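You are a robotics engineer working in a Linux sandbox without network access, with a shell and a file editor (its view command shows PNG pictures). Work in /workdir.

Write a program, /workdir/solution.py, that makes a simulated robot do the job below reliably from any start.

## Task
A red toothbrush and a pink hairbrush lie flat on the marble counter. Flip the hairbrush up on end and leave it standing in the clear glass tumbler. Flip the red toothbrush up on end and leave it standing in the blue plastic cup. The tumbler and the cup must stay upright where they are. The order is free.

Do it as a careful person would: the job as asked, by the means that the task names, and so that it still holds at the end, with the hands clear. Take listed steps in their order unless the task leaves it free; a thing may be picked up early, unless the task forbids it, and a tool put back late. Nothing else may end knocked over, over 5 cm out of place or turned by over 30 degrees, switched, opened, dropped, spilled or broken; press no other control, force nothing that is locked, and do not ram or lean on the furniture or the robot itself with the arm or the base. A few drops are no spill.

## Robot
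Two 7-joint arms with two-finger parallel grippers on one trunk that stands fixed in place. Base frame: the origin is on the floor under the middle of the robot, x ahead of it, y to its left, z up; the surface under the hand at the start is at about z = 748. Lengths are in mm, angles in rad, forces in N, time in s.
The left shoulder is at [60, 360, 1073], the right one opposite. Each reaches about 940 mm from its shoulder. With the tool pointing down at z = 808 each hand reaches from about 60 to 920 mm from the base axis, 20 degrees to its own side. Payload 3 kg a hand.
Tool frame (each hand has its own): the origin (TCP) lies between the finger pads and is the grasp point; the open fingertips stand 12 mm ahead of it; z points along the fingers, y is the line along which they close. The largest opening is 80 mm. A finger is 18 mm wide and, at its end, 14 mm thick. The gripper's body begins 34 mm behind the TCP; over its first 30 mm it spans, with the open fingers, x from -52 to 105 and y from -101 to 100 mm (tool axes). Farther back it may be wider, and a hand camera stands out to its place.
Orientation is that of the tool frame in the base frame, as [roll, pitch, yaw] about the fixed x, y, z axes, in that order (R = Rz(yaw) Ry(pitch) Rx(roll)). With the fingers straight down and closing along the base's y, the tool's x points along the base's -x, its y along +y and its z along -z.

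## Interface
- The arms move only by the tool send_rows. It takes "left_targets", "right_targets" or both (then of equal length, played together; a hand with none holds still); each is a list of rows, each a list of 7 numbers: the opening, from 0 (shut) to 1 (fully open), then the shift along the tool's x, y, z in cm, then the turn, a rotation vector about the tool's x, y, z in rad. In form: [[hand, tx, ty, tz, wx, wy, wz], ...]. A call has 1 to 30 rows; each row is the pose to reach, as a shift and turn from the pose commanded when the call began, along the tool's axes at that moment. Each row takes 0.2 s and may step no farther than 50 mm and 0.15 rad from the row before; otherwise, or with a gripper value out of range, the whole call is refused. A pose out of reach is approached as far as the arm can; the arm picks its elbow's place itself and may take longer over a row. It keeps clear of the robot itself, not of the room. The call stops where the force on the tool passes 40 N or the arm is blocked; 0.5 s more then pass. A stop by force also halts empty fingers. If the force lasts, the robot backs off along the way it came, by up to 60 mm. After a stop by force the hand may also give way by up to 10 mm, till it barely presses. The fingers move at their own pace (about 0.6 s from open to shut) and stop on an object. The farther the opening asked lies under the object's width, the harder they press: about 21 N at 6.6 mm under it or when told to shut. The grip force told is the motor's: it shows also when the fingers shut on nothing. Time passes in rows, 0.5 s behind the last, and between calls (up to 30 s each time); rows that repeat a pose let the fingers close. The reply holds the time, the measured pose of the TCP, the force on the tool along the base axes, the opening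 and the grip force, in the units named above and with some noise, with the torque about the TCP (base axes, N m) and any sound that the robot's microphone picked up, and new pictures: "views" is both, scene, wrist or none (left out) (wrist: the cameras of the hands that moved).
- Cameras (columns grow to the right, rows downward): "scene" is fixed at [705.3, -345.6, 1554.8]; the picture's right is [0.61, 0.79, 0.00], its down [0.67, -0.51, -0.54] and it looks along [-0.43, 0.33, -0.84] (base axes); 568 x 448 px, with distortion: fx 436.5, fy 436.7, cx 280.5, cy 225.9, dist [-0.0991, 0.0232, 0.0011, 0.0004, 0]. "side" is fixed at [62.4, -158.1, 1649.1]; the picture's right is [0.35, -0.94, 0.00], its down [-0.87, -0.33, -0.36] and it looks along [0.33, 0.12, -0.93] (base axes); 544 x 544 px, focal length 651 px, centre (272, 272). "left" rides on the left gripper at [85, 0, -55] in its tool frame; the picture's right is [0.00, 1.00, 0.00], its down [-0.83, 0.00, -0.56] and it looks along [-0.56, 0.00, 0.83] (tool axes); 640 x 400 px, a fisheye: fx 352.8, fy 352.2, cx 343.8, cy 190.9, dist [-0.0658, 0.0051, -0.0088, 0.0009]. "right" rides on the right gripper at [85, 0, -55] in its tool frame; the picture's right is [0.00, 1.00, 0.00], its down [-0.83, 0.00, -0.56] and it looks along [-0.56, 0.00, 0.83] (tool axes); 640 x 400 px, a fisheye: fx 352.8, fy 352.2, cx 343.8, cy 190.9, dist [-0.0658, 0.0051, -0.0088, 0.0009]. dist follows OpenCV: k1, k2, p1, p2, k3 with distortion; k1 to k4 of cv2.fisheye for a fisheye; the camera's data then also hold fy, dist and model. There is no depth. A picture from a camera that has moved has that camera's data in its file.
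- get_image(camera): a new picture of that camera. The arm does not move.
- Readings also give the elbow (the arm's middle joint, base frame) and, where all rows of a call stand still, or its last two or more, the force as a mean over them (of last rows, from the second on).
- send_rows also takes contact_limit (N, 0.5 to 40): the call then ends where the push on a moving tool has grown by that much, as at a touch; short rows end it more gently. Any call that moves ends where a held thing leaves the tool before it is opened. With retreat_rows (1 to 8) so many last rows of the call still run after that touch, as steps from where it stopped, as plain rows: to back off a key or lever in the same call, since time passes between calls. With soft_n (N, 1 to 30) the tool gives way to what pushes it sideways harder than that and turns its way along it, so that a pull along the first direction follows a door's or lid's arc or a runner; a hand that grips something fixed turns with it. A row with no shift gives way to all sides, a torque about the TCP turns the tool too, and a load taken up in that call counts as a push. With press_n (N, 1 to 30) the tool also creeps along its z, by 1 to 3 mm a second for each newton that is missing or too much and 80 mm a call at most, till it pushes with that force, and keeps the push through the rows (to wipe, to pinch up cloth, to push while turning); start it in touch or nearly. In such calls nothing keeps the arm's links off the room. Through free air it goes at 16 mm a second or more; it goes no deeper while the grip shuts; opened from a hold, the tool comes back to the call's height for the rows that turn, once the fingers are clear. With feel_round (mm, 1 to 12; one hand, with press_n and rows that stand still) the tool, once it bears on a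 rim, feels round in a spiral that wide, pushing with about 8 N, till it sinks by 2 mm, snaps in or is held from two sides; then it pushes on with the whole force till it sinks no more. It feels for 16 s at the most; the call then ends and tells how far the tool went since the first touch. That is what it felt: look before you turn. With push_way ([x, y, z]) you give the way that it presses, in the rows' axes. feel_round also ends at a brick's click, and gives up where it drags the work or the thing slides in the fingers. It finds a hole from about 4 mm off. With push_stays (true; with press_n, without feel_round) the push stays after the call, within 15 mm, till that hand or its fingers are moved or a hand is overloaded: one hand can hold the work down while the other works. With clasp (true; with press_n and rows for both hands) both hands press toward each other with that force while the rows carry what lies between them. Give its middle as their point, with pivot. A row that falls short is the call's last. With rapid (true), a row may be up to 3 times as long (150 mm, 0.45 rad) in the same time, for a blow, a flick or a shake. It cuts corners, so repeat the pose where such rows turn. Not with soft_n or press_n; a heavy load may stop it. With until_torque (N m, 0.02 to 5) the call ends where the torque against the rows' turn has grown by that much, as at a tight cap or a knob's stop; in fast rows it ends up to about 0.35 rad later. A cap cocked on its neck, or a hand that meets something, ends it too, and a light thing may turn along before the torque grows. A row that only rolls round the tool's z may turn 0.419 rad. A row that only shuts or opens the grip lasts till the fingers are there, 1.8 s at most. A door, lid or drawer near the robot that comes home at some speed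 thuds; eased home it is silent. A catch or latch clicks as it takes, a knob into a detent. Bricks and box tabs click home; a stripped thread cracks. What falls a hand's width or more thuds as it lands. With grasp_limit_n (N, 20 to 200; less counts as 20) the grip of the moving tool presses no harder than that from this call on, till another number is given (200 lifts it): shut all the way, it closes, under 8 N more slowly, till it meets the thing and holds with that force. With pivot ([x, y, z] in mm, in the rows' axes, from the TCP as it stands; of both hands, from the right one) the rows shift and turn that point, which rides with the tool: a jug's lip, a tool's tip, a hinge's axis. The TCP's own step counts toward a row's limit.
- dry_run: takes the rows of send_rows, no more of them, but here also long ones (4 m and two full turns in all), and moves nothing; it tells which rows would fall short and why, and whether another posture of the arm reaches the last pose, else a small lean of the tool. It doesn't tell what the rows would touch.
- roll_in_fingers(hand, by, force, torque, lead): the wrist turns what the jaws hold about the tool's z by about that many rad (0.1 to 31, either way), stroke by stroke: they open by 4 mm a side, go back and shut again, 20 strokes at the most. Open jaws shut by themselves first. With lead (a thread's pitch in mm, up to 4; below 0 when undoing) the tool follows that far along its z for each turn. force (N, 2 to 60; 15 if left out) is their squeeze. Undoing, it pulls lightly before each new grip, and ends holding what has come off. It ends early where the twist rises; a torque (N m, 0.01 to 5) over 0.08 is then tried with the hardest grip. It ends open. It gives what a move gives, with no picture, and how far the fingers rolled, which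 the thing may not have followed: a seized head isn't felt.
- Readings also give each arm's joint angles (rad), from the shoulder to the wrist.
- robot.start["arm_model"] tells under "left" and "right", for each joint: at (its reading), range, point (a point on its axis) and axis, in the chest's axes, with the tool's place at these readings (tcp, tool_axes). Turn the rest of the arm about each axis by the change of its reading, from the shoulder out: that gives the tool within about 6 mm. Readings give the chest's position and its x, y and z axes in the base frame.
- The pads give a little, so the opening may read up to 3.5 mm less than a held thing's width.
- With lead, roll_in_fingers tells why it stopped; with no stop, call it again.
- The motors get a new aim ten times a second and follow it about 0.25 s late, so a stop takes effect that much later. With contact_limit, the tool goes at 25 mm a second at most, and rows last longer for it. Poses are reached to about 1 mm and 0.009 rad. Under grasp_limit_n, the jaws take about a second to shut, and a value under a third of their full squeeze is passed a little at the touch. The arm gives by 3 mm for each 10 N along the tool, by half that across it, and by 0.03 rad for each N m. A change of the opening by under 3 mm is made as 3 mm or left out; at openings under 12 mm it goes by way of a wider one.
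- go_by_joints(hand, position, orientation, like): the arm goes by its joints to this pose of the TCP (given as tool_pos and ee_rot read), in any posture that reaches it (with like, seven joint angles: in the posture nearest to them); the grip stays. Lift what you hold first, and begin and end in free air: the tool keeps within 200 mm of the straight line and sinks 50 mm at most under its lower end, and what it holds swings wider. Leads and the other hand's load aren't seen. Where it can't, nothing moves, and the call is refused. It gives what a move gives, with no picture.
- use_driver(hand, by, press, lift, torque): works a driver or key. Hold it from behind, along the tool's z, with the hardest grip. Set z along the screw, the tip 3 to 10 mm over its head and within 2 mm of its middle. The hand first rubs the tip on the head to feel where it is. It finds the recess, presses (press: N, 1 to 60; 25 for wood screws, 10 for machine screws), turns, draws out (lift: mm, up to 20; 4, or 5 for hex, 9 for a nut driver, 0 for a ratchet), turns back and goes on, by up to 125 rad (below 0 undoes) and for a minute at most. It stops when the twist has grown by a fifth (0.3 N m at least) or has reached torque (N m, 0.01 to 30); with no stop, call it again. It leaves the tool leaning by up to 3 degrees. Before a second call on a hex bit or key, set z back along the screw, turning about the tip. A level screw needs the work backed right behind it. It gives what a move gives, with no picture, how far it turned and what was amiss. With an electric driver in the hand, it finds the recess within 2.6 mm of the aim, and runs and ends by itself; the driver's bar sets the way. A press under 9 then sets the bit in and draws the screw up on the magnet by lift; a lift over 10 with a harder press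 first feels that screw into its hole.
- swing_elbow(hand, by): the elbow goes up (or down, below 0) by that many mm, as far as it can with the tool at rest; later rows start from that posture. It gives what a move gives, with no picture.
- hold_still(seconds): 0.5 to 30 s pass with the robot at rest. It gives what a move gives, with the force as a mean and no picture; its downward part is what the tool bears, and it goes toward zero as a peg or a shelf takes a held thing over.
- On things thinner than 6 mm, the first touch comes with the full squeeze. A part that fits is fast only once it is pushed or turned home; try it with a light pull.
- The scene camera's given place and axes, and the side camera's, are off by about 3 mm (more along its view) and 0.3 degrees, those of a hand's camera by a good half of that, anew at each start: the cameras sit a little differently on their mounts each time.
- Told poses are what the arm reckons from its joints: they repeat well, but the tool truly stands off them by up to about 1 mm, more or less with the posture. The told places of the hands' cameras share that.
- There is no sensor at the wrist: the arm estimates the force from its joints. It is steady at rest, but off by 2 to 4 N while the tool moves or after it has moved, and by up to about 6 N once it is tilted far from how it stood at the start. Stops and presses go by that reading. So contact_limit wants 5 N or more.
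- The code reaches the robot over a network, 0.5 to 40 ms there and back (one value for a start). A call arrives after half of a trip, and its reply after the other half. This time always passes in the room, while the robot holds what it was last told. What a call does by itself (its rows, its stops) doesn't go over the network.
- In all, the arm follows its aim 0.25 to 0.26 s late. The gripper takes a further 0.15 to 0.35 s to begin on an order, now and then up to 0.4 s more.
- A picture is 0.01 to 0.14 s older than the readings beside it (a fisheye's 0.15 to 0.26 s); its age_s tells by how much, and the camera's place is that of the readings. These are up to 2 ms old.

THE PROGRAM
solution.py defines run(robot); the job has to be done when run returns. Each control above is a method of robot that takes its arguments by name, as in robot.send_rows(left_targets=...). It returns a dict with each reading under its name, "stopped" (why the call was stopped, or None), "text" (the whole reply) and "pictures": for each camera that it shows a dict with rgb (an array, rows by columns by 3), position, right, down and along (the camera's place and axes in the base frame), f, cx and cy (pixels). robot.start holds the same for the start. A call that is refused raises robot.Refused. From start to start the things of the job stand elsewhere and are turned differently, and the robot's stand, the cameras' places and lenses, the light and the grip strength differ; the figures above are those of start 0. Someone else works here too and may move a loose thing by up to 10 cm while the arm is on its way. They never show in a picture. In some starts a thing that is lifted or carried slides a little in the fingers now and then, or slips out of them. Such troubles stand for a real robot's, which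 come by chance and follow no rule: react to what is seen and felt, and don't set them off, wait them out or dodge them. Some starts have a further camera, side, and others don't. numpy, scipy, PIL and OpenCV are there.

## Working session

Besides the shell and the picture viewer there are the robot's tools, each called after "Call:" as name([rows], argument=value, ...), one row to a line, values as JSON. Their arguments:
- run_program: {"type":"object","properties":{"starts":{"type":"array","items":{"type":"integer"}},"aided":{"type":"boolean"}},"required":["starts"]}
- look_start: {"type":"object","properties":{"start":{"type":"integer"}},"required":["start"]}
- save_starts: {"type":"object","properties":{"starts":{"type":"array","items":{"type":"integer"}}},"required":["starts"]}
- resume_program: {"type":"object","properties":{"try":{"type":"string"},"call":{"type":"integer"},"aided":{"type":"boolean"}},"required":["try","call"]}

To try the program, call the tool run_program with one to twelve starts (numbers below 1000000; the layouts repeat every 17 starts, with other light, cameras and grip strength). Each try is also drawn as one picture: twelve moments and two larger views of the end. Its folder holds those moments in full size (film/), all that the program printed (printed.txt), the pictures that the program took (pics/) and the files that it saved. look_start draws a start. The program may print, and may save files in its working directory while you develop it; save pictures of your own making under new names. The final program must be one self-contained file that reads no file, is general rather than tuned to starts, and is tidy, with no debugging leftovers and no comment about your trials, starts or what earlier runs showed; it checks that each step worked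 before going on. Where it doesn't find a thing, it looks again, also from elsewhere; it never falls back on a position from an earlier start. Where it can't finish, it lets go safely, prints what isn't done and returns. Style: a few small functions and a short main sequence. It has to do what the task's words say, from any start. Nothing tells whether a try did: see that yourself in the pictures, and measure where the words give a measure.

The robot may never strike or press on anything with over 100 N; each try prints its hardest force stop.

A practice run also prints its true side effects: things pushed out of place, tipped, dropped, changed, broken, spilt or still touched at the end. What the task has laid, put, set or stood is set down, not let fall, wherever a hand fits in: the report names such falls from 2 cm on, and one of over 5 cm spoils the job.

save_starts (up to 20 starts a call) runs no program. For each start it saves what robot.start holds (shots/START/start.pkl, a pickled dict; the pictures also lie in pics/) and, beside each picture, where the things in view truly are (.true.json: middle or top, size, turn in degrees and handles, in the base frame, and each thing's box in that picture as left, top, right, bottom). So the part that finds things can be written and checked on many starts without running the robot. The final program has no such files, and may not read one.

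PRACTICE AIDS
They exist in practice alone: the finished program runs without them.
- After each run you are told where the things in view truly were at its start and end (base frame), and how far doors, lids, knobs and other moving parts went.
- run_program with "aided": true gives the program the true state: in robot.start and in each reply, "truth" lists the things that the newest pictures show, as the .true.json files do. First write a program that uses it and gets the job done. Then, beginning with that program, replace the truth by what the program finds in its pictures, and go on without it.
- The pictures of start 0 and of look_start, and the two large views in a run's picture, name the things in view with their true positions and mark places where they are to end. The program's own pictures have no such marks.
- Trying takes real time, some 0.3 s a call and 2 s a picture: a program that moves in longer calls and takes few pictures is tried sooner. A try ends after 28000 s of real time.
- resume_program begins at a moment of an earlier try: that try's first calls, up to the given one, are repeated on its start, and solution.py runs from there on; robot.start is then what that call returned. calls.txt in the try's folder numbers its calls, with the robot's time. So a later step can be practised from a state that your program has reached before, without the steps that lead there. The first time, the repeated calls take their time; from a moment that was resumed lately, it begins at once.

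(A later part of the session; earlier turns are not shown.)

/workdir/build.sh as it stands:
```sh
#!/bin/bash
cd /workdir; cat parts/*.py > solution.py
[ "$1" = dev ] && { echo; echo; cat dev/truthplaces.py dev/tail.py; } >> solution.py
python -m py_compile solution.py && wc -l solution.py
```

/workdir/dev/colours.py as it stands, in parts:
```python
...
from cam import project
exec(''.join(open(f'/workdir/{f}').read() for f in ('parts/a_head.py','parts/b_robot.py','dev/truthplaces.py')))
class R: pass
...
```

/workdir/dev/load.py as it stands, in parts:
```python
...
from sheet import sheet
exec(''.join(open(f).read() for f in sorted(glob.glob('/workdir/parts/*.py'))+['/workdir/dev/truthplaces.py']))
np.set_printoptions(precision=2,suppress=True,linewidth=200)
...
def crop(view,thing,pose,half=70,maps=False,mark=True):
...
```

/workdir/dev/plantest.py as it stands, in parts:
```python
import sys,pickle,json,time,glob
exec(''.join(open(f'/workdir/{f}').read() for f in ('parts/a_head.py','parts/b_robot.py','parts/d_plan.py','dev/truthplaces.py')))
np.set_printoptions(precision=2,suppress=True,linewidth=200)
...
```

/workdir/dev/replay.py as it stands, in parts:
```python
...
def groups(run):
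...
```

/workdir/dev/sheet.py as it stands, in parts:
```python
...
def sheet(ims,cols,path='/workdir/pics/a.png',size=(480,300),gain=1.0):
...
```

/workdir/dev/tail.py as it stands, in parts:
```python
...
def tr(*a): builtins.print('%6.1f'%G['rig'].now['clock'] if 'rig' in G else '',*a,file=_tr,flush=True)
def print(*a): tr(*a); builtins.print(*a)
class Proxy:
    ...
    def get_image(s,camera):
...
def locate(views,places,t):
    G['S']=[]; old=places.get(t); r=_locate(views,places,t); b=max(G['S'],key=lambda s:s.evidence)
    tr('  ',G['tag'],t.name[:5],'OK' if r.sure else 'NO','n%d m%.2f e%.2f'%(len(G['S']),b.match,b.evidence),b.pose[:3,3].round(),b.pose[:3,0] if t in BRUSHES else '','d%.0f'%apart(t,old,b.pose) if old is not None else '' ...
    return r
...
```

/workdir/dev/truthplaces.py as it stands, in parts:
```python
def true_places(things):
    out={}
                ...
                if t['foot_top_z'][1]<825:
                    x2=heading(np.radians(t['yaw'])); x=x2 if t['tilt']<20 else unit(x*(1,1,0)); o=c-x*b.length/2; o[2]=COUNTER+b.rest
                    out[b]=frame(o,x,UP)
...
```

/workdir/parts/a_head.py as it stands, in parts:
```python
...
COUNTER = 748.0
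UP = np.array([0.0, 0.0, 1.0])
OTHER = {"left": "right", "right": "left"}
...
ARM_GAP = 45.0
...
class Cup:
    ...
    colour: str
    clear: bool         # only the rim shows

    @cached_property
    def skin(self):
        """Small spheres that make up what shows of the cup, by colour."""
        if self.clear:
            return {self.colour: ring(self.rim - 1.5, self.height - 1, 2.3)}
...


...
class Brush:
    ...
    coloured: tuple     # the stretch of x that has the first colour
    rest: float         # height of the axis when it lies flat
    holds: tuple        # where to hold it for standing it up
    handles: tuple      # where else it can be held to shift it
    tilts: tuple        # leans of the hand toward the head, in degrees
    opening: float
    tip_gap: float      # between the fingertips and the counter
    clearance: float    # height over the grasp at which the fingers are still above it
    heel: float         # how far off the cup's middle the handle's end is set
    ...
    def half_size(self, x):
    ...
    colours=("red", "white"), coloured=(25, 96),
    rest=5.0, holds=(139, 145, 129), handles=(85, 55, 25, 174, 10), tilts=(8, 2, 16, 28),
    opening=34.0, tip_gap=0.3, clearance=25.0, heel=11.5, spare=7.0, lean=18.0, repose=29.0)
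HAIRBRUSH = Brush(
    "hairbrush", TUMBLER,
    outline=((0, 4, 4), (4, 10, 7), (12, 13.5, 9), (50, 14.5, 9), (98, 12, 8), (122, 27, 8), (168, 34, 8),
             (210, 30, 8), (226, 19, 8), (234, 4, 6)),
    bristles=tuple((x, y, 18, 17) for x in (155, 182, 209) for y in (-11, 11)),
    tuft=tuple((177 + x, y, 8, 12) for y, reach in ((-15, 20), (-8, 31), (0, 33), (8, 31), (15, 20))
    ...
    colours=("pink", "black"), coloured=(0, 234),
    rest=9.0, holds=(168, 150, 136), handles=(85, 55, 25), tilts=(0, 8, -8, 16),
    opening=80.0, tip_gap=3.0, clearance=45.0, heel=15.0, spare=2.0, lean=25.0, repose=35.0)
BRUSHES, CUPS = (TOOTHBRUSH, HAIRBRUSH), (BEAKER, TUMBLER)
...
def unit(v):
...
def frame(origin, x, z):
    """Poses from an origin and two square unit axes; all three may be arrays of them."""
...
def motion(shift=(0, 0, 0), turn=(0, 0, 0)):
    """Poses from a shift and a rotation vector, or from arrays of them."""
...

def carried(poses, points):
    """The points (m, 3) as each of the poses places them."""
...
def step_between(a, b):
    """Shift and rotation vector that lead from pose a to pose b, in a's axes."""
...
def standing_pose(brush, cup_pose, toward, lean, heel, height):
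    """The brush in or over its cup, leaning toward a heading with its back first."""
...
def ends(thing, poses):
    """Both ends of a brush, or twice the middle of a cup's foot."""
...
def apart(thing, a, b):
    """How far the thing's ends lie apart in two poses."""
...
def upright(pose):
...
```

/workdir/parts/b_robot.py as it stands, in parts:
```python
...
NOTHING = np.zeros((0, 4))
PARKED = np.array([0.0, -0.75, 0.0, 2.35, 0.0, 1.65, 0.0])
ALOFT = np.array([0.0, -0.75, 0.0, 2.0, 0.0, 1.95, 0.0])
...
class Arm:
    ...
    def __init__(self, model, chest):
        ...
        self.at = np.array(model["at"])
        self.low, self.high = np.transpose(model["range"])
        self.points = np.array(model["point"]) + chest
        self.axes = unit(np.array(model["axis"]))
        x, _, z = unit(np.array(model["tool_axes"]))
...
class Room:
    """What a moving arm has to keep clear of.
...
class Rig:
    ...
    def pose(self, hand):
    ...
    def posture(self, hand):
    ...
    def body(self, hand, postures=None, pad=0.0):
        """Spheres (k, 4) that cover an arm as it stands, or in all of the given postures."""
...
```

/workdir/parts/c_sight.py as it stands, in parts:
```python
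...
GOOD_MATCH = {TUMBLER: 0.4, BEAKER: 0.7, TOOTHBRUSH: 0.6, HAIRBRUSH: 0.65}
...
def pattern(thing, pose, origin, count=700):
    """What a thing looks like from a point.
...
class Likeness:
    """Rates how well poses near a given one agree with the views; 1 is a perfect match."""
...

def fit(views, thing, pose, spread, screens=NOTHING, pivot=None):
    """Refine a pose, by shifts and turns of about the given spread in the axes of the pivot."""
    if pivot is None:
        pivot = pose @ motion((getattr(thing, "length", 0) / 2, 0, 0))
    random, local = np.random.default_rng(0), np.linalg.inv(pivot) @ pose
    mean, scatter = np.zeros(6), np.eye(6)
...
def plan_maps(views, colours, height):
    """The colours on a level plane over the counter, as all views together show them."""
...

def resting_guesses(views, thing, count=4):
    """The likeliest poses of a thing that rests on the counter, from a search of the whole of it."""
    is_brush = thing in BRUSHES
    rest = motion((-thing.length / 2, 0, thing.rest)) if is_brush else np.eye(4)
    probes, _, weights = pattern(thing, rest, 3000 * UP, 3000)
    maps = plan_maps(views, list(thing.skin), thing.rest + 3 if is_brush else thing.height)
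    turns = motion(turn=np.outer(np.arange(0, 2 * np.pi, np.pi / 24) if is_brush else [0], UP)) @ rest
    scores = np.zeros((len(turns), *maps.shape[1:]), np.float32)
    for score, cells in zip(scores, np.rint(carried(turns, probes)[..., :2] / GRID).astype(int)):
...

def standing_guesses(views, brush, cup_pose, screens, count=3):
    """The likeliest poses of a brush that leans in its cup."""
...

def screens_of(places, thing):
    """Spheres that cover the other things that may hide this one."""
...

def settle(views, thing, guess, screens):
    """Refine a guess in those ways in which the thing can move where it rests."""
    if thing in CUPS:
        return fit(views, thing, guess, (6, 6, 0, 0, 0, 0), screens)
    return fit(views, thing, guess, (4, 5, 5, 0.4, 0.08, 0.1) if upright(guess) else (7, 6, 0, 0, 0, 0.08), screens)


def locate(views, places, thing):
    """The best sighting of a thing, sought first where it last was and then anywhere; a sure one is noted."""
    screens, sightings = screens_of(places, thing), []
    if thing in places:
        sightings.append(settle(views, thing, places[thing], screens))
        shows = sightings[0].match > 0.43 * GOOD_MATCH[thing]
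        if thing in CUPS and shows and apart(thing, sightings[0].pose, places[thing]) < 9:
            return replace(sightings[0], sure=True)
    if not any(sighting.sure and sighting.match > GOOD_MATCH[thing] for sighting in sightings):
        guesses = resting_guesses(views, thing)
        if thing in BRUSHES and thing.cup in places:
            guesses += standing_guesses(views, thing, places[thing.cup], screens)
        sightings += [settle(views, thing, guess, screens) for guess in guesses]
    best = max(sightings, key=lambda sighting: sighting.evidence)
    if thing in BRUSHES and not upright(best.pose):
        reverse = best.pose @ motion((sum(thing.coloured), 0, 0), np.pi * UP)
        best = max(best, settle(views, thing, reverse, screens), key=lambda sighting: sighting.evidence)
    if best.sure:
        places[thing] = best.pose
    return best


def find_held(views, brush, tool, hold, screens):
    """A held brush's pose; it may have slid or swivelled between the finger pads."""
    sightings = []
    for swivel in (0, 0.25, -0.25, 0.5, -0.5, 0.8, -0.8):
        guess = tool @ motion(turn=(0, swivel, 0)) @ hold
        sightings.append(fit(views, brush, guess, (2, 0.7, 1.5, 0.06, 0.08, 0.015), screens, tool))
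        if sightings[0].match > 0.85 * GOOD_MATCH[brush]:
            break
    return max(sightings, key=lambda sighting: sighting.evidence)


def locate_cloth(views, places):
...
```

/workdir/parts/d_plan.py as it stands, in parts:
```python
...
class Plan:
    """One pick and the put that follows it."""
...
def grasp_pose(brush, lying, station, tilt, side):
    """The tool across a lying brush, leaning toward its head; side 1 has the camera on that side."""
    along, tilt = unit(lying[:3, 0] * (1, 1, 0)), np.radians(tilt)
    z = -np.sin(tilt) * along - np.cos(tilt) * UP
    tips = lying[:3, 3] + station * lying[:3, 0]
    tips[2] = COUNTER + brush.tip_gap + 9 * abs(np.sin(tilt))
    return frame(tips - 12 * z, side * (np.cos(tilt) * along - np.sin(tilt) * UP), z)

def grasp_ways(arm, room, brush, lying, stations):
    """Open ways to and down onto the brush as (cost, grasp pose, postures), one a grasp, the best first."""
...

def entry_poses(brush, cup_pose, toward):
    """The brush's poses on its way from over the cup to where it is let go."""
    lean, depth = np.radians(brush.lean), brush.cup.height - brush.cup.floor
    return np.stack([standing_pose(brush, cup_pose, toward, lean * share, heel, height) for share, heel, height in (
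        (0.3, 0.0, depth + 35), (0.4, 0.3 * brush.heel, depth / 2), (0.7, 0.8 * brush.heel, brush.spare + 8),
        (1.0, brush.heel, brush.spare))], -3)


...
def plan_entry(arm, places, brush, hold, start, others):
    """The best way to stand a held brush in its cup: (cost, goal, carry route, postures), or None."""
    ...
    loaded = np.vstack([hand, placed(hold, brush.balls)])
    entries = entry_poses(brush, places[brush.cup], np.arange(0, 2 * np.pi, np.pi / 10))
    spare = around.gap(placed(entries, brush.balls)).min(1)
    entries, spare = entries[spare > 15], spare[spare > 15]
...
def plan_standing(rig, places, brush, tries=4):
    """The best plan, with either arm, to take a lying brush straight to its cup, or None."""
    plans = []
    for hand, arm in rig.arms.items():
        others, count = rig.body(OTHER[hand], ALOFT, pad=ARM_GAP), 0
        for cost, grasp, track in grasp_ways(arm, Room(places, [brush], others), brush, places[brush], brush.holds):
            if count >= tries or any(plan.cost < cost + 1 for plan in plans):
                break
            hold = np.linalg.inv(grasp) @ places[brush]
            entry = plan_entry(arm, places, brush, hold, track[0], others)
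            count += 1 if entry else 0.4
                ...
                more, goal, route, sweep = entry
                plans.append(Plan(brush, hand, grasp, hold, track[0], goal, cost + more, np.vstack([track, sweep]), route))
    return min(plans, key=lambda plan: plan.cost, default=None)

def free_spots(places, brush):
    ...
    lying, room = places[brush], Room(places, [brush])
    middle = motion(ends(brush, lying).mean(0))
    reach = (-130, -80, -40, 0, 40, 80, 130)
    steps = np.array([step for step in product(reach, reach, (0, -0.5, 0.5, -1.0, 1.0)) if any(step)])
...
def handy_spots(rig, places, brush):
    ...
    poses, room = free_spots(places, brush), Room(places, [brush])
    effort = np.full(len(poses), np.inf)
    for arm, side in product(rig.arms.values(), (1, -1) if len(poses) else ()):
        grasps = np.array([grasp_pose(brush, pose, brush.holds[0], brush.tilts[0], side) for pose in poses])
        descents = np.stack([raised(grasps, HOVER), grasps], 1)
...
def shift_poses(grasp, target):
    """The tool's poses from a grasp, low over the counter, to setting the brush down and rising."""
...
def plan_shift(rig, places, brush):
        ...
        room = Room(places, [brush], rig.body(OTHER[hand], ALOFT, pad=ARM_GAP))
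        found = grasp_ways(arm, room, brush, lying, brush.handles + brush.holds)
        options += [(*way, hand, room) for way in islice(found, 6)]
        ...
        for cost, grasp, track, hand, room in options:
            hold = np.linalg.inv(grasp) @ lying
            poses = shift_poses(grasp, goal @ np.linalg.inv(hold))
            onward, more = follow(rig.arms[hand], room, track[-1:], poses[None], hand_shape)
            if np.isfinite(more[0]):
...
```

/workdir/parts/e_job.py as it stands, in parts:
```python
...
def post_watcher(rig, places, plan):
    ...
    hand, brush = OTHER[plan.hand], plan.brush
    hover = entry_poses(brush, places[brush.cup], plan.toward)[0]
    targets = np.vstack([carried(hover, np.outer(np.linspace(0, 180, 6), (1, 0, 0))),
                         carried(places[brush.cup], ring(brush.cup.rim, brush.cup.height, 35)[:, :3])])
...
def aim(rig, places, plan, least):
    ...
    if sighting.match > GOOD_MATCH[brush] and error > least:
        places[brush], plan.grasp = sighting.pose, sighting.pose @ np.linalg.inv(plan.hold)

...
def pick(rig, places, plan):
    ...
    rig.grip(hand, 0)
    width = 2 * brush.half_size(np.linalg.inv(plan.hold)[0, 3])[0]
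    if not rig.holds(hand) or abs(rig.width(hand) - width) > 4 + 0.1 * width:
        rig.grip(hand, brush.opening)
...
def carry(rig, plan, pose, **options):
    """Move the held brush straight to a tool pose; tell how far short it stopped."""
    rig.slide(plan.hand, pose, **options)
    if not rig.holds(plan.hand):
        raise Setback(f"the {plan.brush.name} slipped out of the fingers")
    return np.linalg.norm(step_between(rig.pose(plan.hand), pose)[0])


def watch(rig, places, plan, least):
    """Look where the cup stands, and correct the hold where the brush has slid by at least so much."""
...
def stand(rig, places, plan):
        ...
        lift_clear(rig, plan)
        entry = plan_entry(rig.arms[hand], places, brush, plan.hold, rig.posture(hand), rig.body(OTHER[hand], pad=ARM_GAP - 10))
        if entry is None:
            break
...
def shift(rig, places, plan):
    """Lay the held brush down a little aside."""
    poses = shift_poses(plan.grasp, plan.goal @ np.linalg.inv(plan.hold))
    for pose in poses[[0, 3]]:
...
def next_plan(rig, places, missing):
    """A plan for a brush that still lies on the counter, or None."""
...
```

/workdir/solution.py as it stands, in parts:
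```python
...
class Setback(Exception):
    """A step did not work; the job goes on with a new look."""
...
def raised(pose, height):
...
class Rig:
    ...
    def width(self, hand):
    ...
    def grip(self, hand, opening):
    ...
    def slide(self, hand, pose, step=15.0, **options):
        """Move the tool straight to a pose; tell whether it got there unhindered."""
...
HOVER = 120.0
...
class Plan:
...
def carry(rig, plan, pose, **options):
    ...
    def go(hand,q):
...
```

View /tmp/s.png

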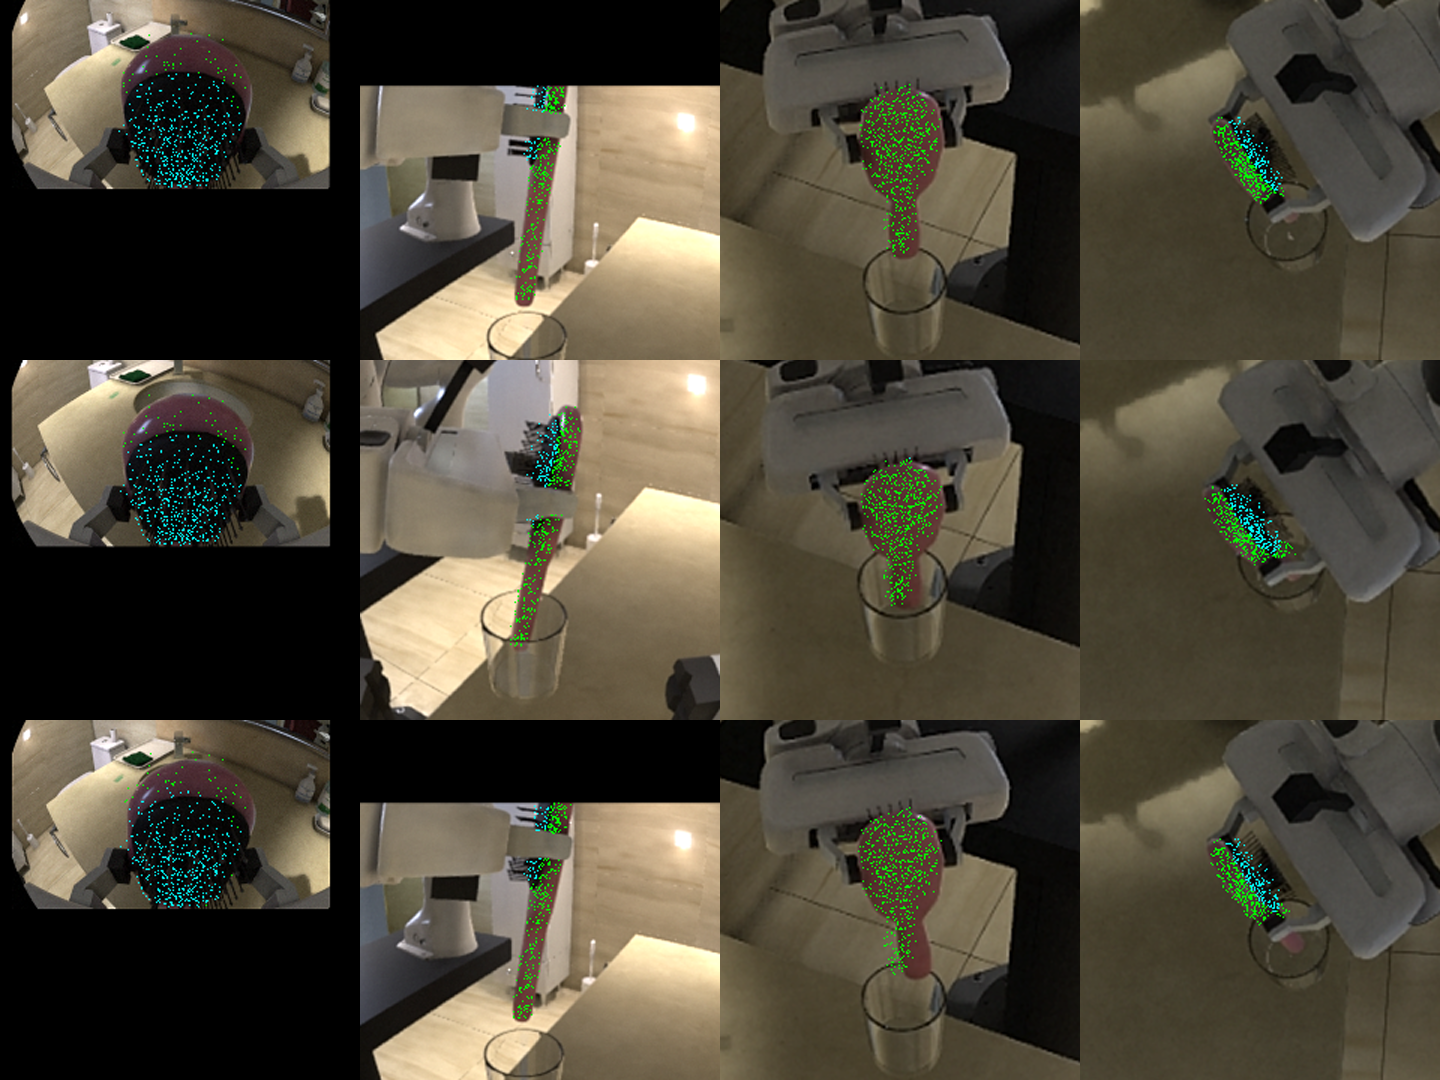

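```bash
cd /workdir && cp -r parts parts_v21 && python - <<'E'
import re
def sub(path, old, new, count=1):
    s=open(path).read(); assert s.count(old)>=1,(path,old); open(path,'w').write(s.replace(old,new) if count==0 else s.replace(old,new,count))
a,b,c,d,e=['parts/'+n for n in('a_head.py','b_robot.py','c_sight.py','d_plan.py','e_job.py')]
sub(a,'''    rest: float         # height of the axis when it lies flat
    holds: tuple        # where to hold it for standing it up
''','''    rests: tuple        # the ways it can lie, the usual one first: roll and pitch in degrees, height of the origin
    holds: tuple        # where to hold it for standing it up: when it lies on a face, and when on an edge
''')
sub(a,'''    @cached_property
    def skin(self):
        """Small spheres that make up the brush, by colour."""
''','''    def stations(self, lying):
        return self.holds[int(abs(lying[2, 1]) > 0.7)]

    @cached_property
    def beds(self):
        """Its resting poses, with the middle over the origin."""
        return [motion((-self.length / 2, 0, height), (0, -np.radians(pitch), 0)) @ rolled(np.radians(roll))
                for roll, pitch, height in self.rests]

    @cached_property
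    def skin(self):
        """Small spheres that make up the brush, by colour."""
''')
sub(a,'''    rest=5.0, holds=(139, 145, 129), handles''','''    rests=((0, 0, 5),), holds=((139, 145, 129),), handles''')
sub(a,'''    rest=9.0, holds=(168, 150, 136), handles=(85, 55, 25), tilts=(0, 8, -8, 16),
    opening=80.0, tip_gap=3.0, clearance=45.0, heel=15.0, spare=2.0,''','''    rests=((0, 0, 9), (116, 7, 12), (-116, 7, 12), (180, 9, 8)),
    holds=((168, 150, 136), (124, 116)), handles=(85, 55, 25), tilts=(0, 8, -8),
    opening=80.0, tip_gap=3.0, clearance=45.0, heel=15.0, spare=5.0,''')
sub(a,'''def carried(poses, points):''','''def rolled(angle):
    return motion(turn=(angle, 0, 0))


def squared(lying):
    """A lying brush's pose once the jaws have rolled it square to them."""
    roll = np.arctan2(lying[2, 1], lying[2, 2])
    return lying @ rolled(np.round(roll / (np.pi / 2)) * np.pi / 2 - roll)


def level_frame(lying, station):
    """A level frame at a point on a lying brush's axis."""
    return frame(lying[:3, 3] + station * lying[:3, 0], unit(lying[:3, 0] * (1, 1, 0)), UP)


def carried(poses, points):''')
sub(b,'''        self.low, self.high = np.transpose(model["range"])
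''','''        self.low, self.high = np.transpose(model["range"])
        self.low[1] = BACKMOST
''')
sub(b,'''PARKED = ''','''BACKMOST = -1.05    # of the second joint: the elbow is not to go far behind the robot
PARKED = ''')
# sight
sub(c,'''def resting_guesses(views, thing, count=4):
    """The likeliest poses of a thing that rests on the counter, from a search of the whole of it."""
    is_brush = thing in BRUSHES
    rest = motion((-thing.length / 2, 0, thing.rest)) if is_brush else np.eye(4)
    probes, _, weights = pattern(thing, rest, 3000 * UP, 3000)
    maps = plan_maps(views, list(thing.skin), thing.rest + 3 if is_brush else thing.height)
    turns = motion(turn=np.outer(np.arange(0, 2 * np.pi, np.pi / 24) if is_brush else [0], UP)) @ rest
''','''def resting_guesses(views, thing, bed, count):
    """The likeliest poses of a thing that rests in a given way, from a search of the whole counter."""
    is_brush = thing in BRUSHES
    probes, _, weights = pattern(thing, bed, 3000 * UP, 3000)
    maps = plan_maps(views, list(thing.skin), ends(thing, bed)[:, 2].mean() + (3 if is_brush else thing.height))
    turns = motion(turn=np.outer(np.arange(0, 2 * np.pi, np.pi / 24) if is_brush else [0], UP)) @ bed
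''')
s=open(c).read()
i=s.index('def standing_guesses'); j=s.index('def screens_of')
s=s[:i]+'''def standing_guesses(views, brush, cup_pose, screens, bed, count):
    """The likeliest poses of a brush that leans in its cup, on the side on which it lies in the bed."""
    poses = standing_pose(brush, cup_pose, np.arange(0, 2 * np.pi, np.pi / 10), np.radians(brush.repose),
                          brush.heel + 5, 2) @ rolled(np.arctan2(bed[2, 1], bed[2, 2]))
    scores = [Likeness(views, brush, pose, screens)(pose[None])[0] for pose in poses]
    return list(poses[np.argsort(scores)[-count:]])


'''+s[j:]
i=s.index('def settle'); j=s.index('def find_held')
s=s[:i]+'''def settle(views, thing, guess, screens):
    """Refine a guess in those ways in which the thing can move where it rests."""
    if thing in CUPS:
        return fit(views, thing, guess, (6, 6, 0, 0, 0, 0), screens, guess)
    if upright(guess):
        return fit(views, thing, guess, (4, 5, 5, 0.4, 0.08, 0.1), screens, guess @ motion((thing.length / 2, 0, 0)))
    return fit(views, thing, guess, (7, 6, 0, 0, 0, 0.08), screens, level_frame(guess, thing.length / 2))


def search(views, places, thing, screens, bed):
    """The best sighting anywhere of a thing that rests in a given way."""
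    guesses = resting_guesses(views, thing, bed, 4)
    if thing in BRUSHES and thing.cup in places:
        guesses += standing_guesses(views, thing, places[thing.cup], screens, bed, 3)
    best = likeliest(settle(views, thing, guess, screens) for guess in guesses)
    if thing in CUPS or upright(best.pose):
        return best
    middle = level_frame(best.pose, np.mean(thing.coloured))
    reverse = middle @ motion(turn=np.pi * UP) @ np.linalg.inv(middle) @ best.pose
    return likeliest([best, settle(views, thing, reverse, screens)])


def locate(views, places, thing):
    """The best sighting of a thing, sought first where it last was and then anywhere; a sure one is noted."""
    screens, sightings = screens_of(places, thing), []
    if thing in places:
        sightings.append(settle(views, thing, places[thing], screens))
        shows = sightings[0].match > 0.43 * GOOD_MATCH[thing]
        if thing in CUPS and shows and apart(thing, sightings[0].pose, places[thing]) < 9:
            return replace(sightings[0], sure=True)
    for bed in thing.beds:
        if not any(sighting.sure and sighting.match > GOOD_MATCH[thing] for sighting in sightings):
            sightings.append(search(views, places, thing, screens, bed))
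    best = likeliest(sightings)
    if best.sure:
        places[thing] = best.pose
    return best


'''+s[j:]
open(c,'w').write(s)
sub(c,'''def fit(views, thing, pose, spread, screens=NOTHING, pivot=None):
    """Refine a pose, by shifts and turns of about the given spread in the axes of the pivot."""
    if pivot is None:
        pivot = pose @ motion((getattr(thing, "length", 0) / 2, 0, 0))
''','''def likeliest(sightings):
    return max(sightings, key=lambda sighting: sighting.evidence)


def fit(views, thing, pose, spread, screens, pivot):
    """Refine a pose, by shifts and turns of about the given spread in the axes of the pivot."""
''')
sub(c,'''            break
    return max(sightings, key=lambda sighting: sighting.evidence)''','''            break
    return likeliest(sightings)''')
sub(a,'''    clear: bool         # only the rim shows
''','''    clear: bool         # only the rim shows
    beds = (np.eye(4),)
''')
E
grep -n "reverse" -B3 -A3 parts_v21/c_sight.py
```

```text
229-        sightings += [settle(views, thing, guess, screens) for guess in guesses]
230-    best = max(sightings, key=lambda sighting: sighting.evidence)
231-    if thing in BRUSHES and not upright(best.pose):
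232:        reverse = best.pose @ motion((sum(thing.coloured), 0, 0), np.pi * UP)
233:        best = max(best, settle(views, thing, reverse, screens), key=lambda sighting: sighting.evidence)
234-    if best.sure:
235-        places[thing] = best.pose
236-    return best
```

```bash
cd /workdir && python - <<'E'
def sub(path, old, new):
    s=open(path).read(); assert s.count(old)==1,(path,old,s.count(old)); open(path,'w').write(s.replace(old,new))
a,b,c,d,e=['parts/'+n for n in('a_head.py','b_robot.py','c_sight.py','d_plan.py','e_job.py')]
s=open(c).read()
i=s.index('def search'); j=s.index('def find_held')
s=s[:i]+'''def best_of(views, thing, guesses, screens):
    """The best sighting that the guesses lead to; a lying brush is also tried end for end."""
    best = likeliest(settle(views, thing, guess, screens) for guess in guesses)
    if thing in CUPS or upright(best.pose):
        return best
    middle = level_frame(best.pose, np.mean(thing.coloured))
    reverse = middle @ motion(turn=np.pi * UP) @ np.linalg.inv(middle) @ best.pose
    return likeliest([best, settle(views, thing, reverse, screens)])


def search(views, places, thing, screens, bed):
    """The best sighting anywhere of a thing that rests on a given side."""
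    guesses = resting_guesses(views, thing, bed, 4)
    if thing in BRUSHES and thing.cup in places:
        guesses += standing_guesses(views, thing, places[thing.cup], screens, bed, 3)
    return best_of(views, thing, guesses, screens)


def locate(views, places, thing):
    """The best sighting of a thing, sought first where it last was and then anywhere; a sure one is noted."""
    screens, sightings = screens_of(places, thing), []
    if thing in places:
        sightings.append(best_of(views, thing, [places[thing]], screens))
        shows = sightings[0].match > 0.43 * GOOD_MATCH[thing]
        if thing in CUPS and shows and apart(thing, sightings[0].pose, places[thing]) < 9:
            return replace(sightings[0], sure=True)
    for beds in (thing.beds[:1], thing.beds[1:]):
        if not any(sighting.sure and sighting.match > GOOD_MATCH[thing] for sighting in sightings):
            sightings += [search(views, places, thing, screens, bed) for bed in beds]
    best = likeliest(sightings)
    if best.sure:
        places[thing] = best.pose
    return best


'''+s[j:]
open(c,'w').write(s)
sub(c,'(2, 0.7, 1.5, 0.06, 0.08, 0.015), screens, tool)','(2, 0.7, 1.5, 0.06, 0.08, brush.play), screens, tool)')
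sub(a,'''    opening: float
''','''    opening: float
    play: float         # how far it may turn from square between the pads
''')
sub(a,'opening=34.0, ','opening=34.0, play=0.015, ')
sub(a,'opening=80.0, ','opening=80.0, play=0.04, ')
# planning
sub(d,'''    along, tilt = unit(lying[:3, 0] * (1, 1, 0)), np.radians(tilt)
    z = -np.sin(tilt) * along - np.cos(tilt) * UP
    tips = lying[:3, 3] + station * lying[:3, 0]
    tips[2] = COUNTER + brush.tip_gap + 9 * abs(np.sin(tilt))
''','''    along, _, _, tips = level_frame(lying, station)[:3].T
    tilt = np.radians(tilt) - np.arcsin(lying[2, 0])
    z = -np.sin(tilt) * along - np.cos(tilt) * UP
    tips[2] = max(COUNTER + brush.tip_gap + 9 * abs(np.sin(tilt)), tips[2] - 6)
''')
sub(d,'''def entry_poses(brush, cup_pose, toward):
    """The brush's poses on its way from over the cup to where it is let go."""
    lean, depth = np.radians(brush.lean), brush.cup.height - brush.cup.floor
''','''def entry_poses(brush, cup_pose, toward, hold):
    """The brush's poses on its way from over the cup to where it is let go, leaning away from the hand."""
    lean, depth = np.radians(brush.lean), brush.cup.height - brush.cup.floor
''')
sub(d,'''        (1.0, brush.heel, brush.spare))], -3)
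''','''        (1.0, brush.heel, brush.spare))], -3) @ rolled(np.arctan2(-hold[2, 1], -hold[2, 2]))
''')
sub(d,'np.arange(0, 2 * np.pi, np.pi / 10))\n    spare','np.arange(0, 2 * np.pi, np.pi / 10), hold)\n    spare')
sub(d,'''    plans = []
    for hand, arm in rig.arms.items():
        others, count = rig.body(OTHER[hand], ALOFT, pad=ARM_GAP), 0
        for cost, grasp, track in grasp_ways(arm, Room(places, [brush], others), brush, places[brush], brush.holds):
''','''    plans, lying = [], places[brush]
    for hand, arm in rig.arms.items():
        others, count = rig.body(OTHER[hand], ALOFT, pad=ARM_GAP), 0
        for cost, grasp, track in grasp_ways(arm, Room(places, [brush], others), brush, lying, brush.stations(lying)):
''')
sub(d,'''            hold = np.linalg.inv(grasp) @ places[brush]
''','''            hold = np.linalg.inv(grasp) @ squared(lying)
''')
sub(d,'''                plans.append(Plan(brush, hand, grasp, hold, track[0], goal, cost + more, np.vstack([track, sweep]), route))
''','''                sweep = np.vstack([track, sweep])
                plans.append(Plan(brush, hand, grasp, hold, track[0], goal, cost + more, sweep, route))
''')
sub(d,'''    middle = motion(ends(brush, lying).mean(0))
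''','''    middle = motion(ends(brush, lying).mean(0))
''')
sub(d,'''    effort = np.full(len(poses), np.inf)
''','''    effort, station = np.full(len(poses), np.inf), brush.stations(places[brush])[0]
''')
sub(d,'grasp_pose(brush, pose, brush.holds[0], brush.tilts[0], side)','grasp_pose(brush, pose, station, brush.tilts[0], side)')
sub(d,'brush.handles + brush.holds)','brush.handles + brush.stations(lying))')
sub(d,'''            hold = np.linalg.inv(grasp) @ lying
            poses = shift_poses(grasp, goal @ np.linalg.inv(hold))
''','''            hold = np.linalg.inv(grasp) @ squared(lying)
            poses = shift_poses(grasp, squared(goal) @ np.linalg.inv(hold))
''')
# job
sub(e,'entry_poses(brush, places[brush.cup], plan.toward)[0]','entry_poses(brush, places[brush.cup], plan.toward, plan.hold)[0]')
sub(e,'entry_poses(brush, places[brush.cup], plan.toward)\n','entry_poses(brush, places[brush.cup], plan.toward, plan.hold)\n')
sub(e,'sighting.pose, sighting.pose @ np.linalg.inv(plan.hold)','sighting.pose, squared(sighting.pose) @ np.linalg.inv(plan.hold)')
sub(e,'''    width = 2 * brush.half_size(np.linalg.inv(plan.hold)[0, 3])[0]
''','''    width = 2 * np.abs(plan.hold[1, 1:3]) @ brush.half_size(np.linalg.inv(plan.hold)[0, 3])
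''')
sub(e,'''    """Move the held brush straight to a tool pose; tell how far short it stopped."""
''','''    """Move the held brush straight to a tool pose; tell how far short its handle's end stopped."""
''')
sub(e,'''    return np.linalg.norm(step_between(rig.pose(plan.hand), pose)[0])


def watch''','''    return np.linalg.norm(step_between(rig.pose(plan.hand) @ plan.hold, pose @ plan.hold)[0])


def watch''')
sub(e,'shift_poses(plan.grasp, plan.goal @ np.linalg.inv(plan.hold))','shift_poses(plan.grasp, squared(plan.goal) @ np.linalg.inv(plan.hold))')
sub(e,'''        entry = plan_entry(rig.arms[hand], places, brush, plan.hold, rig.posture(hand), rig.body(OTHER[hand], pad=ARM_GAP - 10))
''','''        others = rig.body(OTHER[hand], pad=ARM_GAP - 10)
        entry = plan_entry(rig.arms[hand], places, brush, plan.hold, rig.posture(hand), others)
''')
sub('dev/truthplaces.py','COUNTER+b.rest','COUNTER+b.rests[0][2]')
sub('dev/tail.py',"b.pose[:3,0] if t in BRUSHES else ''","(b.pose[:3,0],'roll %.0f'%np.degrees(np.arctan2(*b.pose[2,1:3]))) if t in BRUSHES else ''")
E
grep -n "\.rest\b\|\.holds\b" parts/*.py dev/*.py | grep -v "rig.holds\|self.holds(" | head -20
export OMP_NUM_THREADS=1 OPENBLAS_NUM_THREADS=1; cat > /tmp/a.py <<'E'
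__name__='x'; exec(open('/workdir/dev/replay.py').read())
ims=[]
for n,(tag,grp,views,rig,pl,places) in enumerate(groups('021_start61')):
    t=grp[0][1]['now']['clock']
    if 150<t<190:
        t0=time.time(); s=locate(views,places,HAIRBRUSH); print(tag,s.match,s.pose[:3,3],s.pose[2,:3],carried(s.pose,np.array([[117,0,11]])),time.time()-t0)
        for v in views: ims.append(crop(v,HAIRBRUSH,s.pose,150))
        if tag=='survey':
            p=next_plan(rig,places,[]); print(p and (p.hand,p.cost,p.carry,np.linalg.inv(p.hold)))
sheet(ims,4,'/tmp/s.png',(340,340))
E
python /tmp/a.py
```

```text
parts/a_head.py:75:        return self.holds[int(abs(lying[2, 1]) > 0.7)]
dev/aimtest.py:10:        def e(P): return [(np.linalg.inv(pl[b])@P@[b.holds[0],0,0,1])[k]-(b.holds[0],0)[k] for k in(0,1)]
let_go 0.6745406735618122 [508.52 231.49 760.  ] [ 0.12 -0.89 -0.44] [[402.98 282.32 769.47]] 7.759674787521362
survey 0.6205081417852641 [510.01 232.52 760.  ] [ 0.12 -0.89 -0.44] [[406.35 287.07 769.47]] 11.369660139083862
('right', np.float64(7.770349191612539), [array([ 1.09,  0.73,  0.01,  1.25, -0.02,  1.17,  1.67]), array([0.35, 0.55, 0.24, 1.56, 0.85, 1.94, 0.85]), array([0.37, 0.64, 0.23, 1.59, 0.81, 1.86, 0.76])], array([[  0.99,   0.  ,  -0.14, 124.94],
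       [  0.14,  -0.  ,   0.99,  -5.93],
       [  0.  ,  -1.  ,  -0.  ,   0.  ],
       [  0.  ,   0.  ,   0.  ,   1.  ]]))
pick 0.6938717496548452 [502.87 235.39 760.  ] [ 0.12 -0.89 -0.44] [[398.16 287.89 769.47]] 5.080507516860962
pick 0.6607172992874552 [325.78 348.72 757.  ] [0. 0. 1.] [[416.4  274.72 768.  ]] 1.3057754039764404
```

View /tmp/s.png

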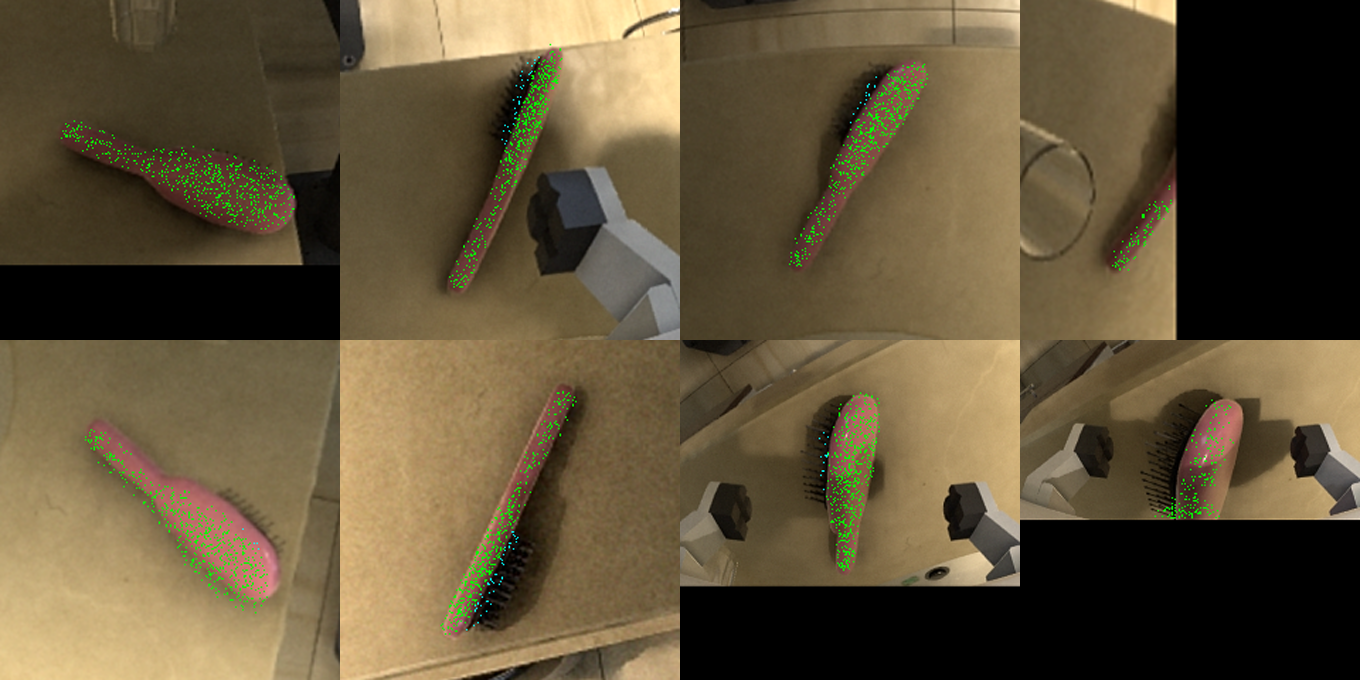

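```bash
cd /workdir && cat > dev/drops.py <<'E'

# ---- practice: drop on purpose
_stand=stand; COUNT={}; RND=np.random.default_rng()
DROPS={'hairbrush':4,'toothbrush':0}
def stand(rig,places,plan):
    n=COUNT[plan.brush]=COUNT.get(plan.brush,0)+1
    if n>DROPS[plan.brush.name]: return _stand(rig,places,plan)
    hand=plan.hand
    carry(rig,plan,raised(plan.grasp,HOVER))
    turn=np.r_[RND.choice([-1,1])*RND.uniform(0.3,0.9),RND.uniform(-0.5,0.5),0]
    rig.slide(hand,raised(rig.pose(hand),40)@motion(turn=turn))
    tr('DROP w',rig.width(hand))
    rig.grip(hand,80)
    rig.slide(hand,raised(plan.grasp,HOVER+40))
    for c in ('left','right','scene'):
        T=[t for t in rig.robot.r.get_image(camera=c)['truth'] if t['name']==plan.brush.name]
        if T: tr('LANDED',T[0]); break
    raise Setback('dropped for practice')
E
./build.sh dev && cat dev/drops.py >> solution.py
```

```text
1291 solution.py
```

Call:
run_program(starts=[61,1,3,8], aided=true)

```text
start 61: the program ran to its end; ended at 522 s after 325 calls; force stops 0; side effects: none; picture: runs/023_start61/film.png
truly, at the start (base frame, mm): hairbrush middle [448.0, 256.0, 768.0], turned -142.0 degrees; tumbler top [434.0, 67.0, 760.0], turned -93.0 degrees; toothbrush middle [378.0, -313.0, 756.0], turned -127.0 degrees; beaker top [432.0, -158.0, 752.0], turned -72.0 degrees; plastic cup middle [432.0, -158.0, 798.0], turned -72.0 degrees; blue cloth middle [709.0, -484.0, 749.0], its own corners [[562.0, -629.0, 749.0], [843.0, -631.0, 749.0], [851.0, -348.0, 749.0], [570.0, -345.0, 749.0]], 100% lying open; tumbler middle [434.0, 67.0, 794.0], turned -93.0 degrees; top vanity drawer middle [598.0, -333.0, 653.0], slid to 0.0 (shut 0.0, open 575.0); tap lever middle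 [948.0, 447.0, 844.0], turned to -0.0 degrees (shut 0.0, open 40.0)
truly, at the end (base frame, mm): hairbrush middle [462.0, 75.0, 865.0], turned 16.0 degrees; tumbler top [434.0, 67.0, 760.0], turned -93.0 degrees; toothbrush middle [435.0, -183.0, 835.0], turned -70.0 degrees; beaker top [432.0, -158.0, 752.0], turned -72.0 degrees
truly, parts that move: top vanity drawer slides from 0 (shut) to 575 (open) mm: 0 at the start, 0 to 0 on the way, 0 at the end; tap lever turns from 0 (shut) to 40 (open) degrees: -0 at the start, -0 to -0 on the way, -0 at the end; second vanity drawer slides from 0 (shut) to 575 (open) mm: 0 at the start, 0 to 0 on the way, 0 at the end; spray bottle trigger turns from 0 (shut) to 20 (open) degrees: -0 at the start, -0 to -0 on the way, -0 at the end; third vanity drawer slides from 0 (shut) to 575 (open) mm: 0 at the start, 0 to 0 on the way, 0 at the end; socket switch turns from -7 (shut) to 7 (open) degrees: -7 at the start, -7 to -7 on the way, -7 at the end; tap temperature dial turns from 0 (shut) to 90 (open) degrees: 0 at the start, 0 to 0 on the way, 0 at the end; towel ring turns from 0 (shut) to 100 (open) degrees: 0 at the start, 0 to 0 on the way, 0 at the end
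Setback: the toothbrush no longer lies where it did.
Setback: the toothbrush slipped out of the fingers.
Setback: the right arm was stopped: stopped (right hand): the held thing left the tool; the commanded pose is now the measured one.
Setback: the toothbrush slipped out of the fingers.
Setback: dropped for practice.
Setback: dropped for practice.
Setback: dropped for practice.
Setback: dropped for practice.
Done: the toothbrush stands in the plastic cup.
Done: the hairbrush stands in the tumbler.

start 1: the program ran to its end; ended at 293 s after 132 calls; force stops 0; side effects: none; picture: runs/023_start1/film.png
truly, at the start (base frame, mm): hairbrush middle [342.0, 251.0, 768.0], turned -91.0 degrees; tumbler top [462.0, 90.0, 760.0], turned 136.0 degrees; toothbrush middle [266.0, 88.0, 756.0], turned -97.0 degrees; beaker top [377.0, -112.0, 752.0], turned -169.0 degrees; plastic cup middle [377.0, -112.0, 798.0], turned -169.0 degrees; bar of soap middle [785.0, -200.0, 772.0], turned -81.0 degrees; lid middle [895.0, -185.0, 949.0], turned -80.0 degrees; tumbler middle [462.0, 90.0, 794.0], turned 136.0 degrees; soap dish middle [785.0, -200.0, 760.0], turned -85.0 degrees; tap lever middle [848.0, 497.0, 844.0], turned to -0.0 degrees (shut 0.0, open 40.0); soap pump bottle pump middle [897.0, -61.0, 906.0], slid to -0.0 (shut 0.0, open 13.0); tap temperature dial middle [867.0, 496.0, 836.0], turned to 0.0 degrees (shut 0.0, open 90.0); top vanity drawer middle [498.0, -283.0, 653.0], slid to 0.0 (shut 0.0, open 575.0); blue cloth middle [609.0, -434.0, 749.0], its own corners [[462.0, -579.0, 749.0], [743.0, -581.0, 749.0], [751.0, -298.0, 749.0], [469.0, -295.0, 749.0]], 100% lying open; mouthwash bottle middle [895.0, -185.0, 854.0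], turned -80.0 degrees; sponge middle [798.0, -337.0, 764.0]
truly, at the end (base frame, mm): hairbrush middle [721.0, 355.0, 636.0], turned 122.0 degrees; tumbler top [462.0, 90.0, 760.0], turned 136.0 degrees; toothbrush middle [390.0, -124.0, 838.0], turned -36.0 degrees; beaker top [376.0, -112.0, 752.0], turned -169.0 degrees
truly, parts that move: tap lever turns from 0 (shut) to 40 (open) degrees: -0 at the start, -0 to -0 on the way, -0 at the end; soap pump bottle pump slides from 0 (shut) to 13 (open) mm: -0 at the start, -0 to -0 on the way, -0 at the end; tap temperature dial turns from 0 (shut) to 90 (open) degrees: 0 at the start, 0 to 0 on the way, 0 at the end; top vanity drawer slides from 0 (shut) to 575 (open) mm: 0 at the start, 0 to 0 on the way, 0 at the end; second vanity drawer slides from 0 (shut) to 575 (open) mm: 0 at the start, 0 to 0 on the way, 0 at the end; socket switch turns from -7 (shut) to 7 (open) degrees: -7 at the start, -7 to -7 on the way, -7 at the end; pop-up drain stopper slides from 0 (shut) to 10 (open) mm: -0 at the start, -0 to -0 on the way, -0 at the end; spray bottle trigger turns from 0 (shut) to 20 (open) degrees: -0 at the start, -0 to -0 on the way, -0 at the end
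Setback: dropped for practice.
Setback: dropped for practice.
Done: the toothbrush stands in the plastic cup.
Not done: the hairbrush was not seen standing in the tumbler.

start 3: the program ran to its end; ended at 285 s after 126 calls; force stops 0; side effects: hairbrush on the floor; hairbrush is still touched; picture: runs/023_start3/film.png
truly, at the start (base frame, mm): hairbrush middle [323.0, 138.0, 768.0], turned -78.0 degrees; tumbler top [463.0, 116.0, 760.0], turned 129.0 degrees; toothbrush middle [384.0, -161.0, 756.0], turned 26.0 degrees; beaker top [387.0, -355.0, 752.0], turned 45.0 degrees; plastic cup middle [387.0, -355.0, 798.0], turned 45.0 degrees; socket switch middle [670.0, -535.0, 1147.0], turned to -7.0 degrees (shut -7.0, open 7.0); tumbler middle [463.0, 116.0, 794.0], turned 129.0 degrees; blue cloth middle [659.0, -384.0, 749.0], its own corners [[512.0, -529.0, 749.0], [793.0, -531.0, 749.0], [801.0, -248.0, 749.0], [520.0, -245.0, 749.0]], 100% lying open; top vanity drawer middle [548.0, -233.0, 653.0], slid to 0.0 (shut 0.0, open 575.0); soap pump bottle pump middle [947.0, -10.0, 906.0], slid to -0.0 (shut 0.0, open 13.0); spray bottle trigger middle [883.0, -467.0, 973.0], turned to -0.0 degrees (shut 0.0, open 20.0)
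truly, at the end (base frame, mm): hairbrush middle [225.0, 69.0, 68.0], turned -131.0 degrees; tumbler top [463.0, 116.0, 760.0], turned 129.0 degrees; toothbrush middle [389.0, -373.0, 838.0], turned -88.0 degrees; beaker top [387.0, -355.0, 752.0], turned 45.0 degrees; plastic cup middle [387.0, -355.0, 798.0], turned 45.0 degrees
truly, parts that move: socket switch turns from -7 (shut) to 7 (open) degrees: -7 at the start, -7 to -7 on the way, -7 at the end; top vanity drawer slides from 0 (shut) to 575 (open) mm: 0 at the start, 0 to 0 on the way, 0 at the end; soap pump bottle pump slides from 0 (shut) to 13 (open) mm: -0 at the start, -0 to -0 on the way, -0 at the end; spray bottle trigger turns from 0 (shut) to 20 (open) degrees: -0 at the start, -0 to -0 on the way, -0 at the end; second vanity drawer slides from 0 (shut) to 575 (open) mm: 0 at the start, 0 to 0 on the way, 0 at the end; third vanity drawer slides from 0 (shut) to 575 (open) mm: 0 at the start, 0 to 0 on the way, 0 at the end; tap lever turns from 0 (shut) to 40 (open) degrees: -0 at the start, -0 to -0 on the way, -0 at the end; tap temperature dial turns from 0 (shut) to 90 (open) degrees: 0 at the start, 0 to 0 on the way, 0 at the end
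Setback: dropped for practice.
Done: the toothbrush stands in the plastic cup.
Not done: the hairbrush was not seen standing in the tumbler.

start 8: the program ran to its end; ended at 382 s after 155 calls; force stops 0; side effects: hairbrush on the floor; picture: runs/023_start8/film.png
truly, at the start (base frame, mm): hairbrush middle [294.0, 583.0, 768.0], turned -104.0 degrees; tumbler top [425.0, 282.0, 760.0], turned -25.0 degrees; toothbrush middle [240.0, -190.0, 756.0], turned -87.0 degrees; beaker top [303.0, 165.0, 752.0], turned -159.0 degrees; plastic cup middle [303.0, 165.0, 798.0], turned -159.0 degrees; soap pump bottle pump middle [897.0, -11.0, 906.0], slid to -0.0 (shut 0.0, open 13.0); lid middle [895.0, -135.0, 949.0], turned -80.0 degrees; tumbler middle [425.0, 282.0, 794.0], turned -25.0 degrees; towel ring middle [156.0, 735.0, 604.0], turned to 0.0 degrees (shut 0.0, open 100.0); bar of soap middle [785.0, -150.0, 772.0], turned -81.0 degrees; soap dish middle [785.0, -150.0, 760.0], turned -85.0 degrees
truly, at the end (base frame, mm): hairbrush middle [87.0, 864.0, 20.0], turned -127.0 degrees; tumbler top [425.0, 282.0, 760.0], turned -25.0 degrees; toothbrush middle [300.0, 183.0, 838.0], turned 90.0 degrees; beaker top [303.0, 165.0, 752.0], turned -159.0 degrees; tumbler middle [425.0, 282.0, 794.0], turned -25.0 degrees
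truly, parts that move: soap pump bottle pump slides from 0 (shut) to 13 (open) mm: -0 at the start, -0 to -0 on the way, -0 at the end; towel ring turns from 0 (shut) to 100 (open) degrees: 0 at the start, 0 to 0 on the way, 0 at the end; top vanity drawer slides from 0 (shut) to 575 (open) mm: 0 at the start, 0 to 0 on the way, 0 at the end; second vanity drawer slides from 0 (shut) to 575 (open) mm: 0 at the start, 0 to 0 on the way, 0 at the end; third vanity drawer slides from 0 (shut) to 575 (open) mm: 0 at the start, 0 to 0 on the way, 0 at the end; spray bottle trigger turns from 0 (shut) to 20 (open) degrees: -0 at the start, -0 to -0 on the way, -0 at the end
Setback: dropped for practice.
Setback: dropped for practice.
Setback: dropped for practice.
Done: the toothbrush stands in the plastic cup.
Not done: the hairbrush was not seen standing in the tumbler.
```

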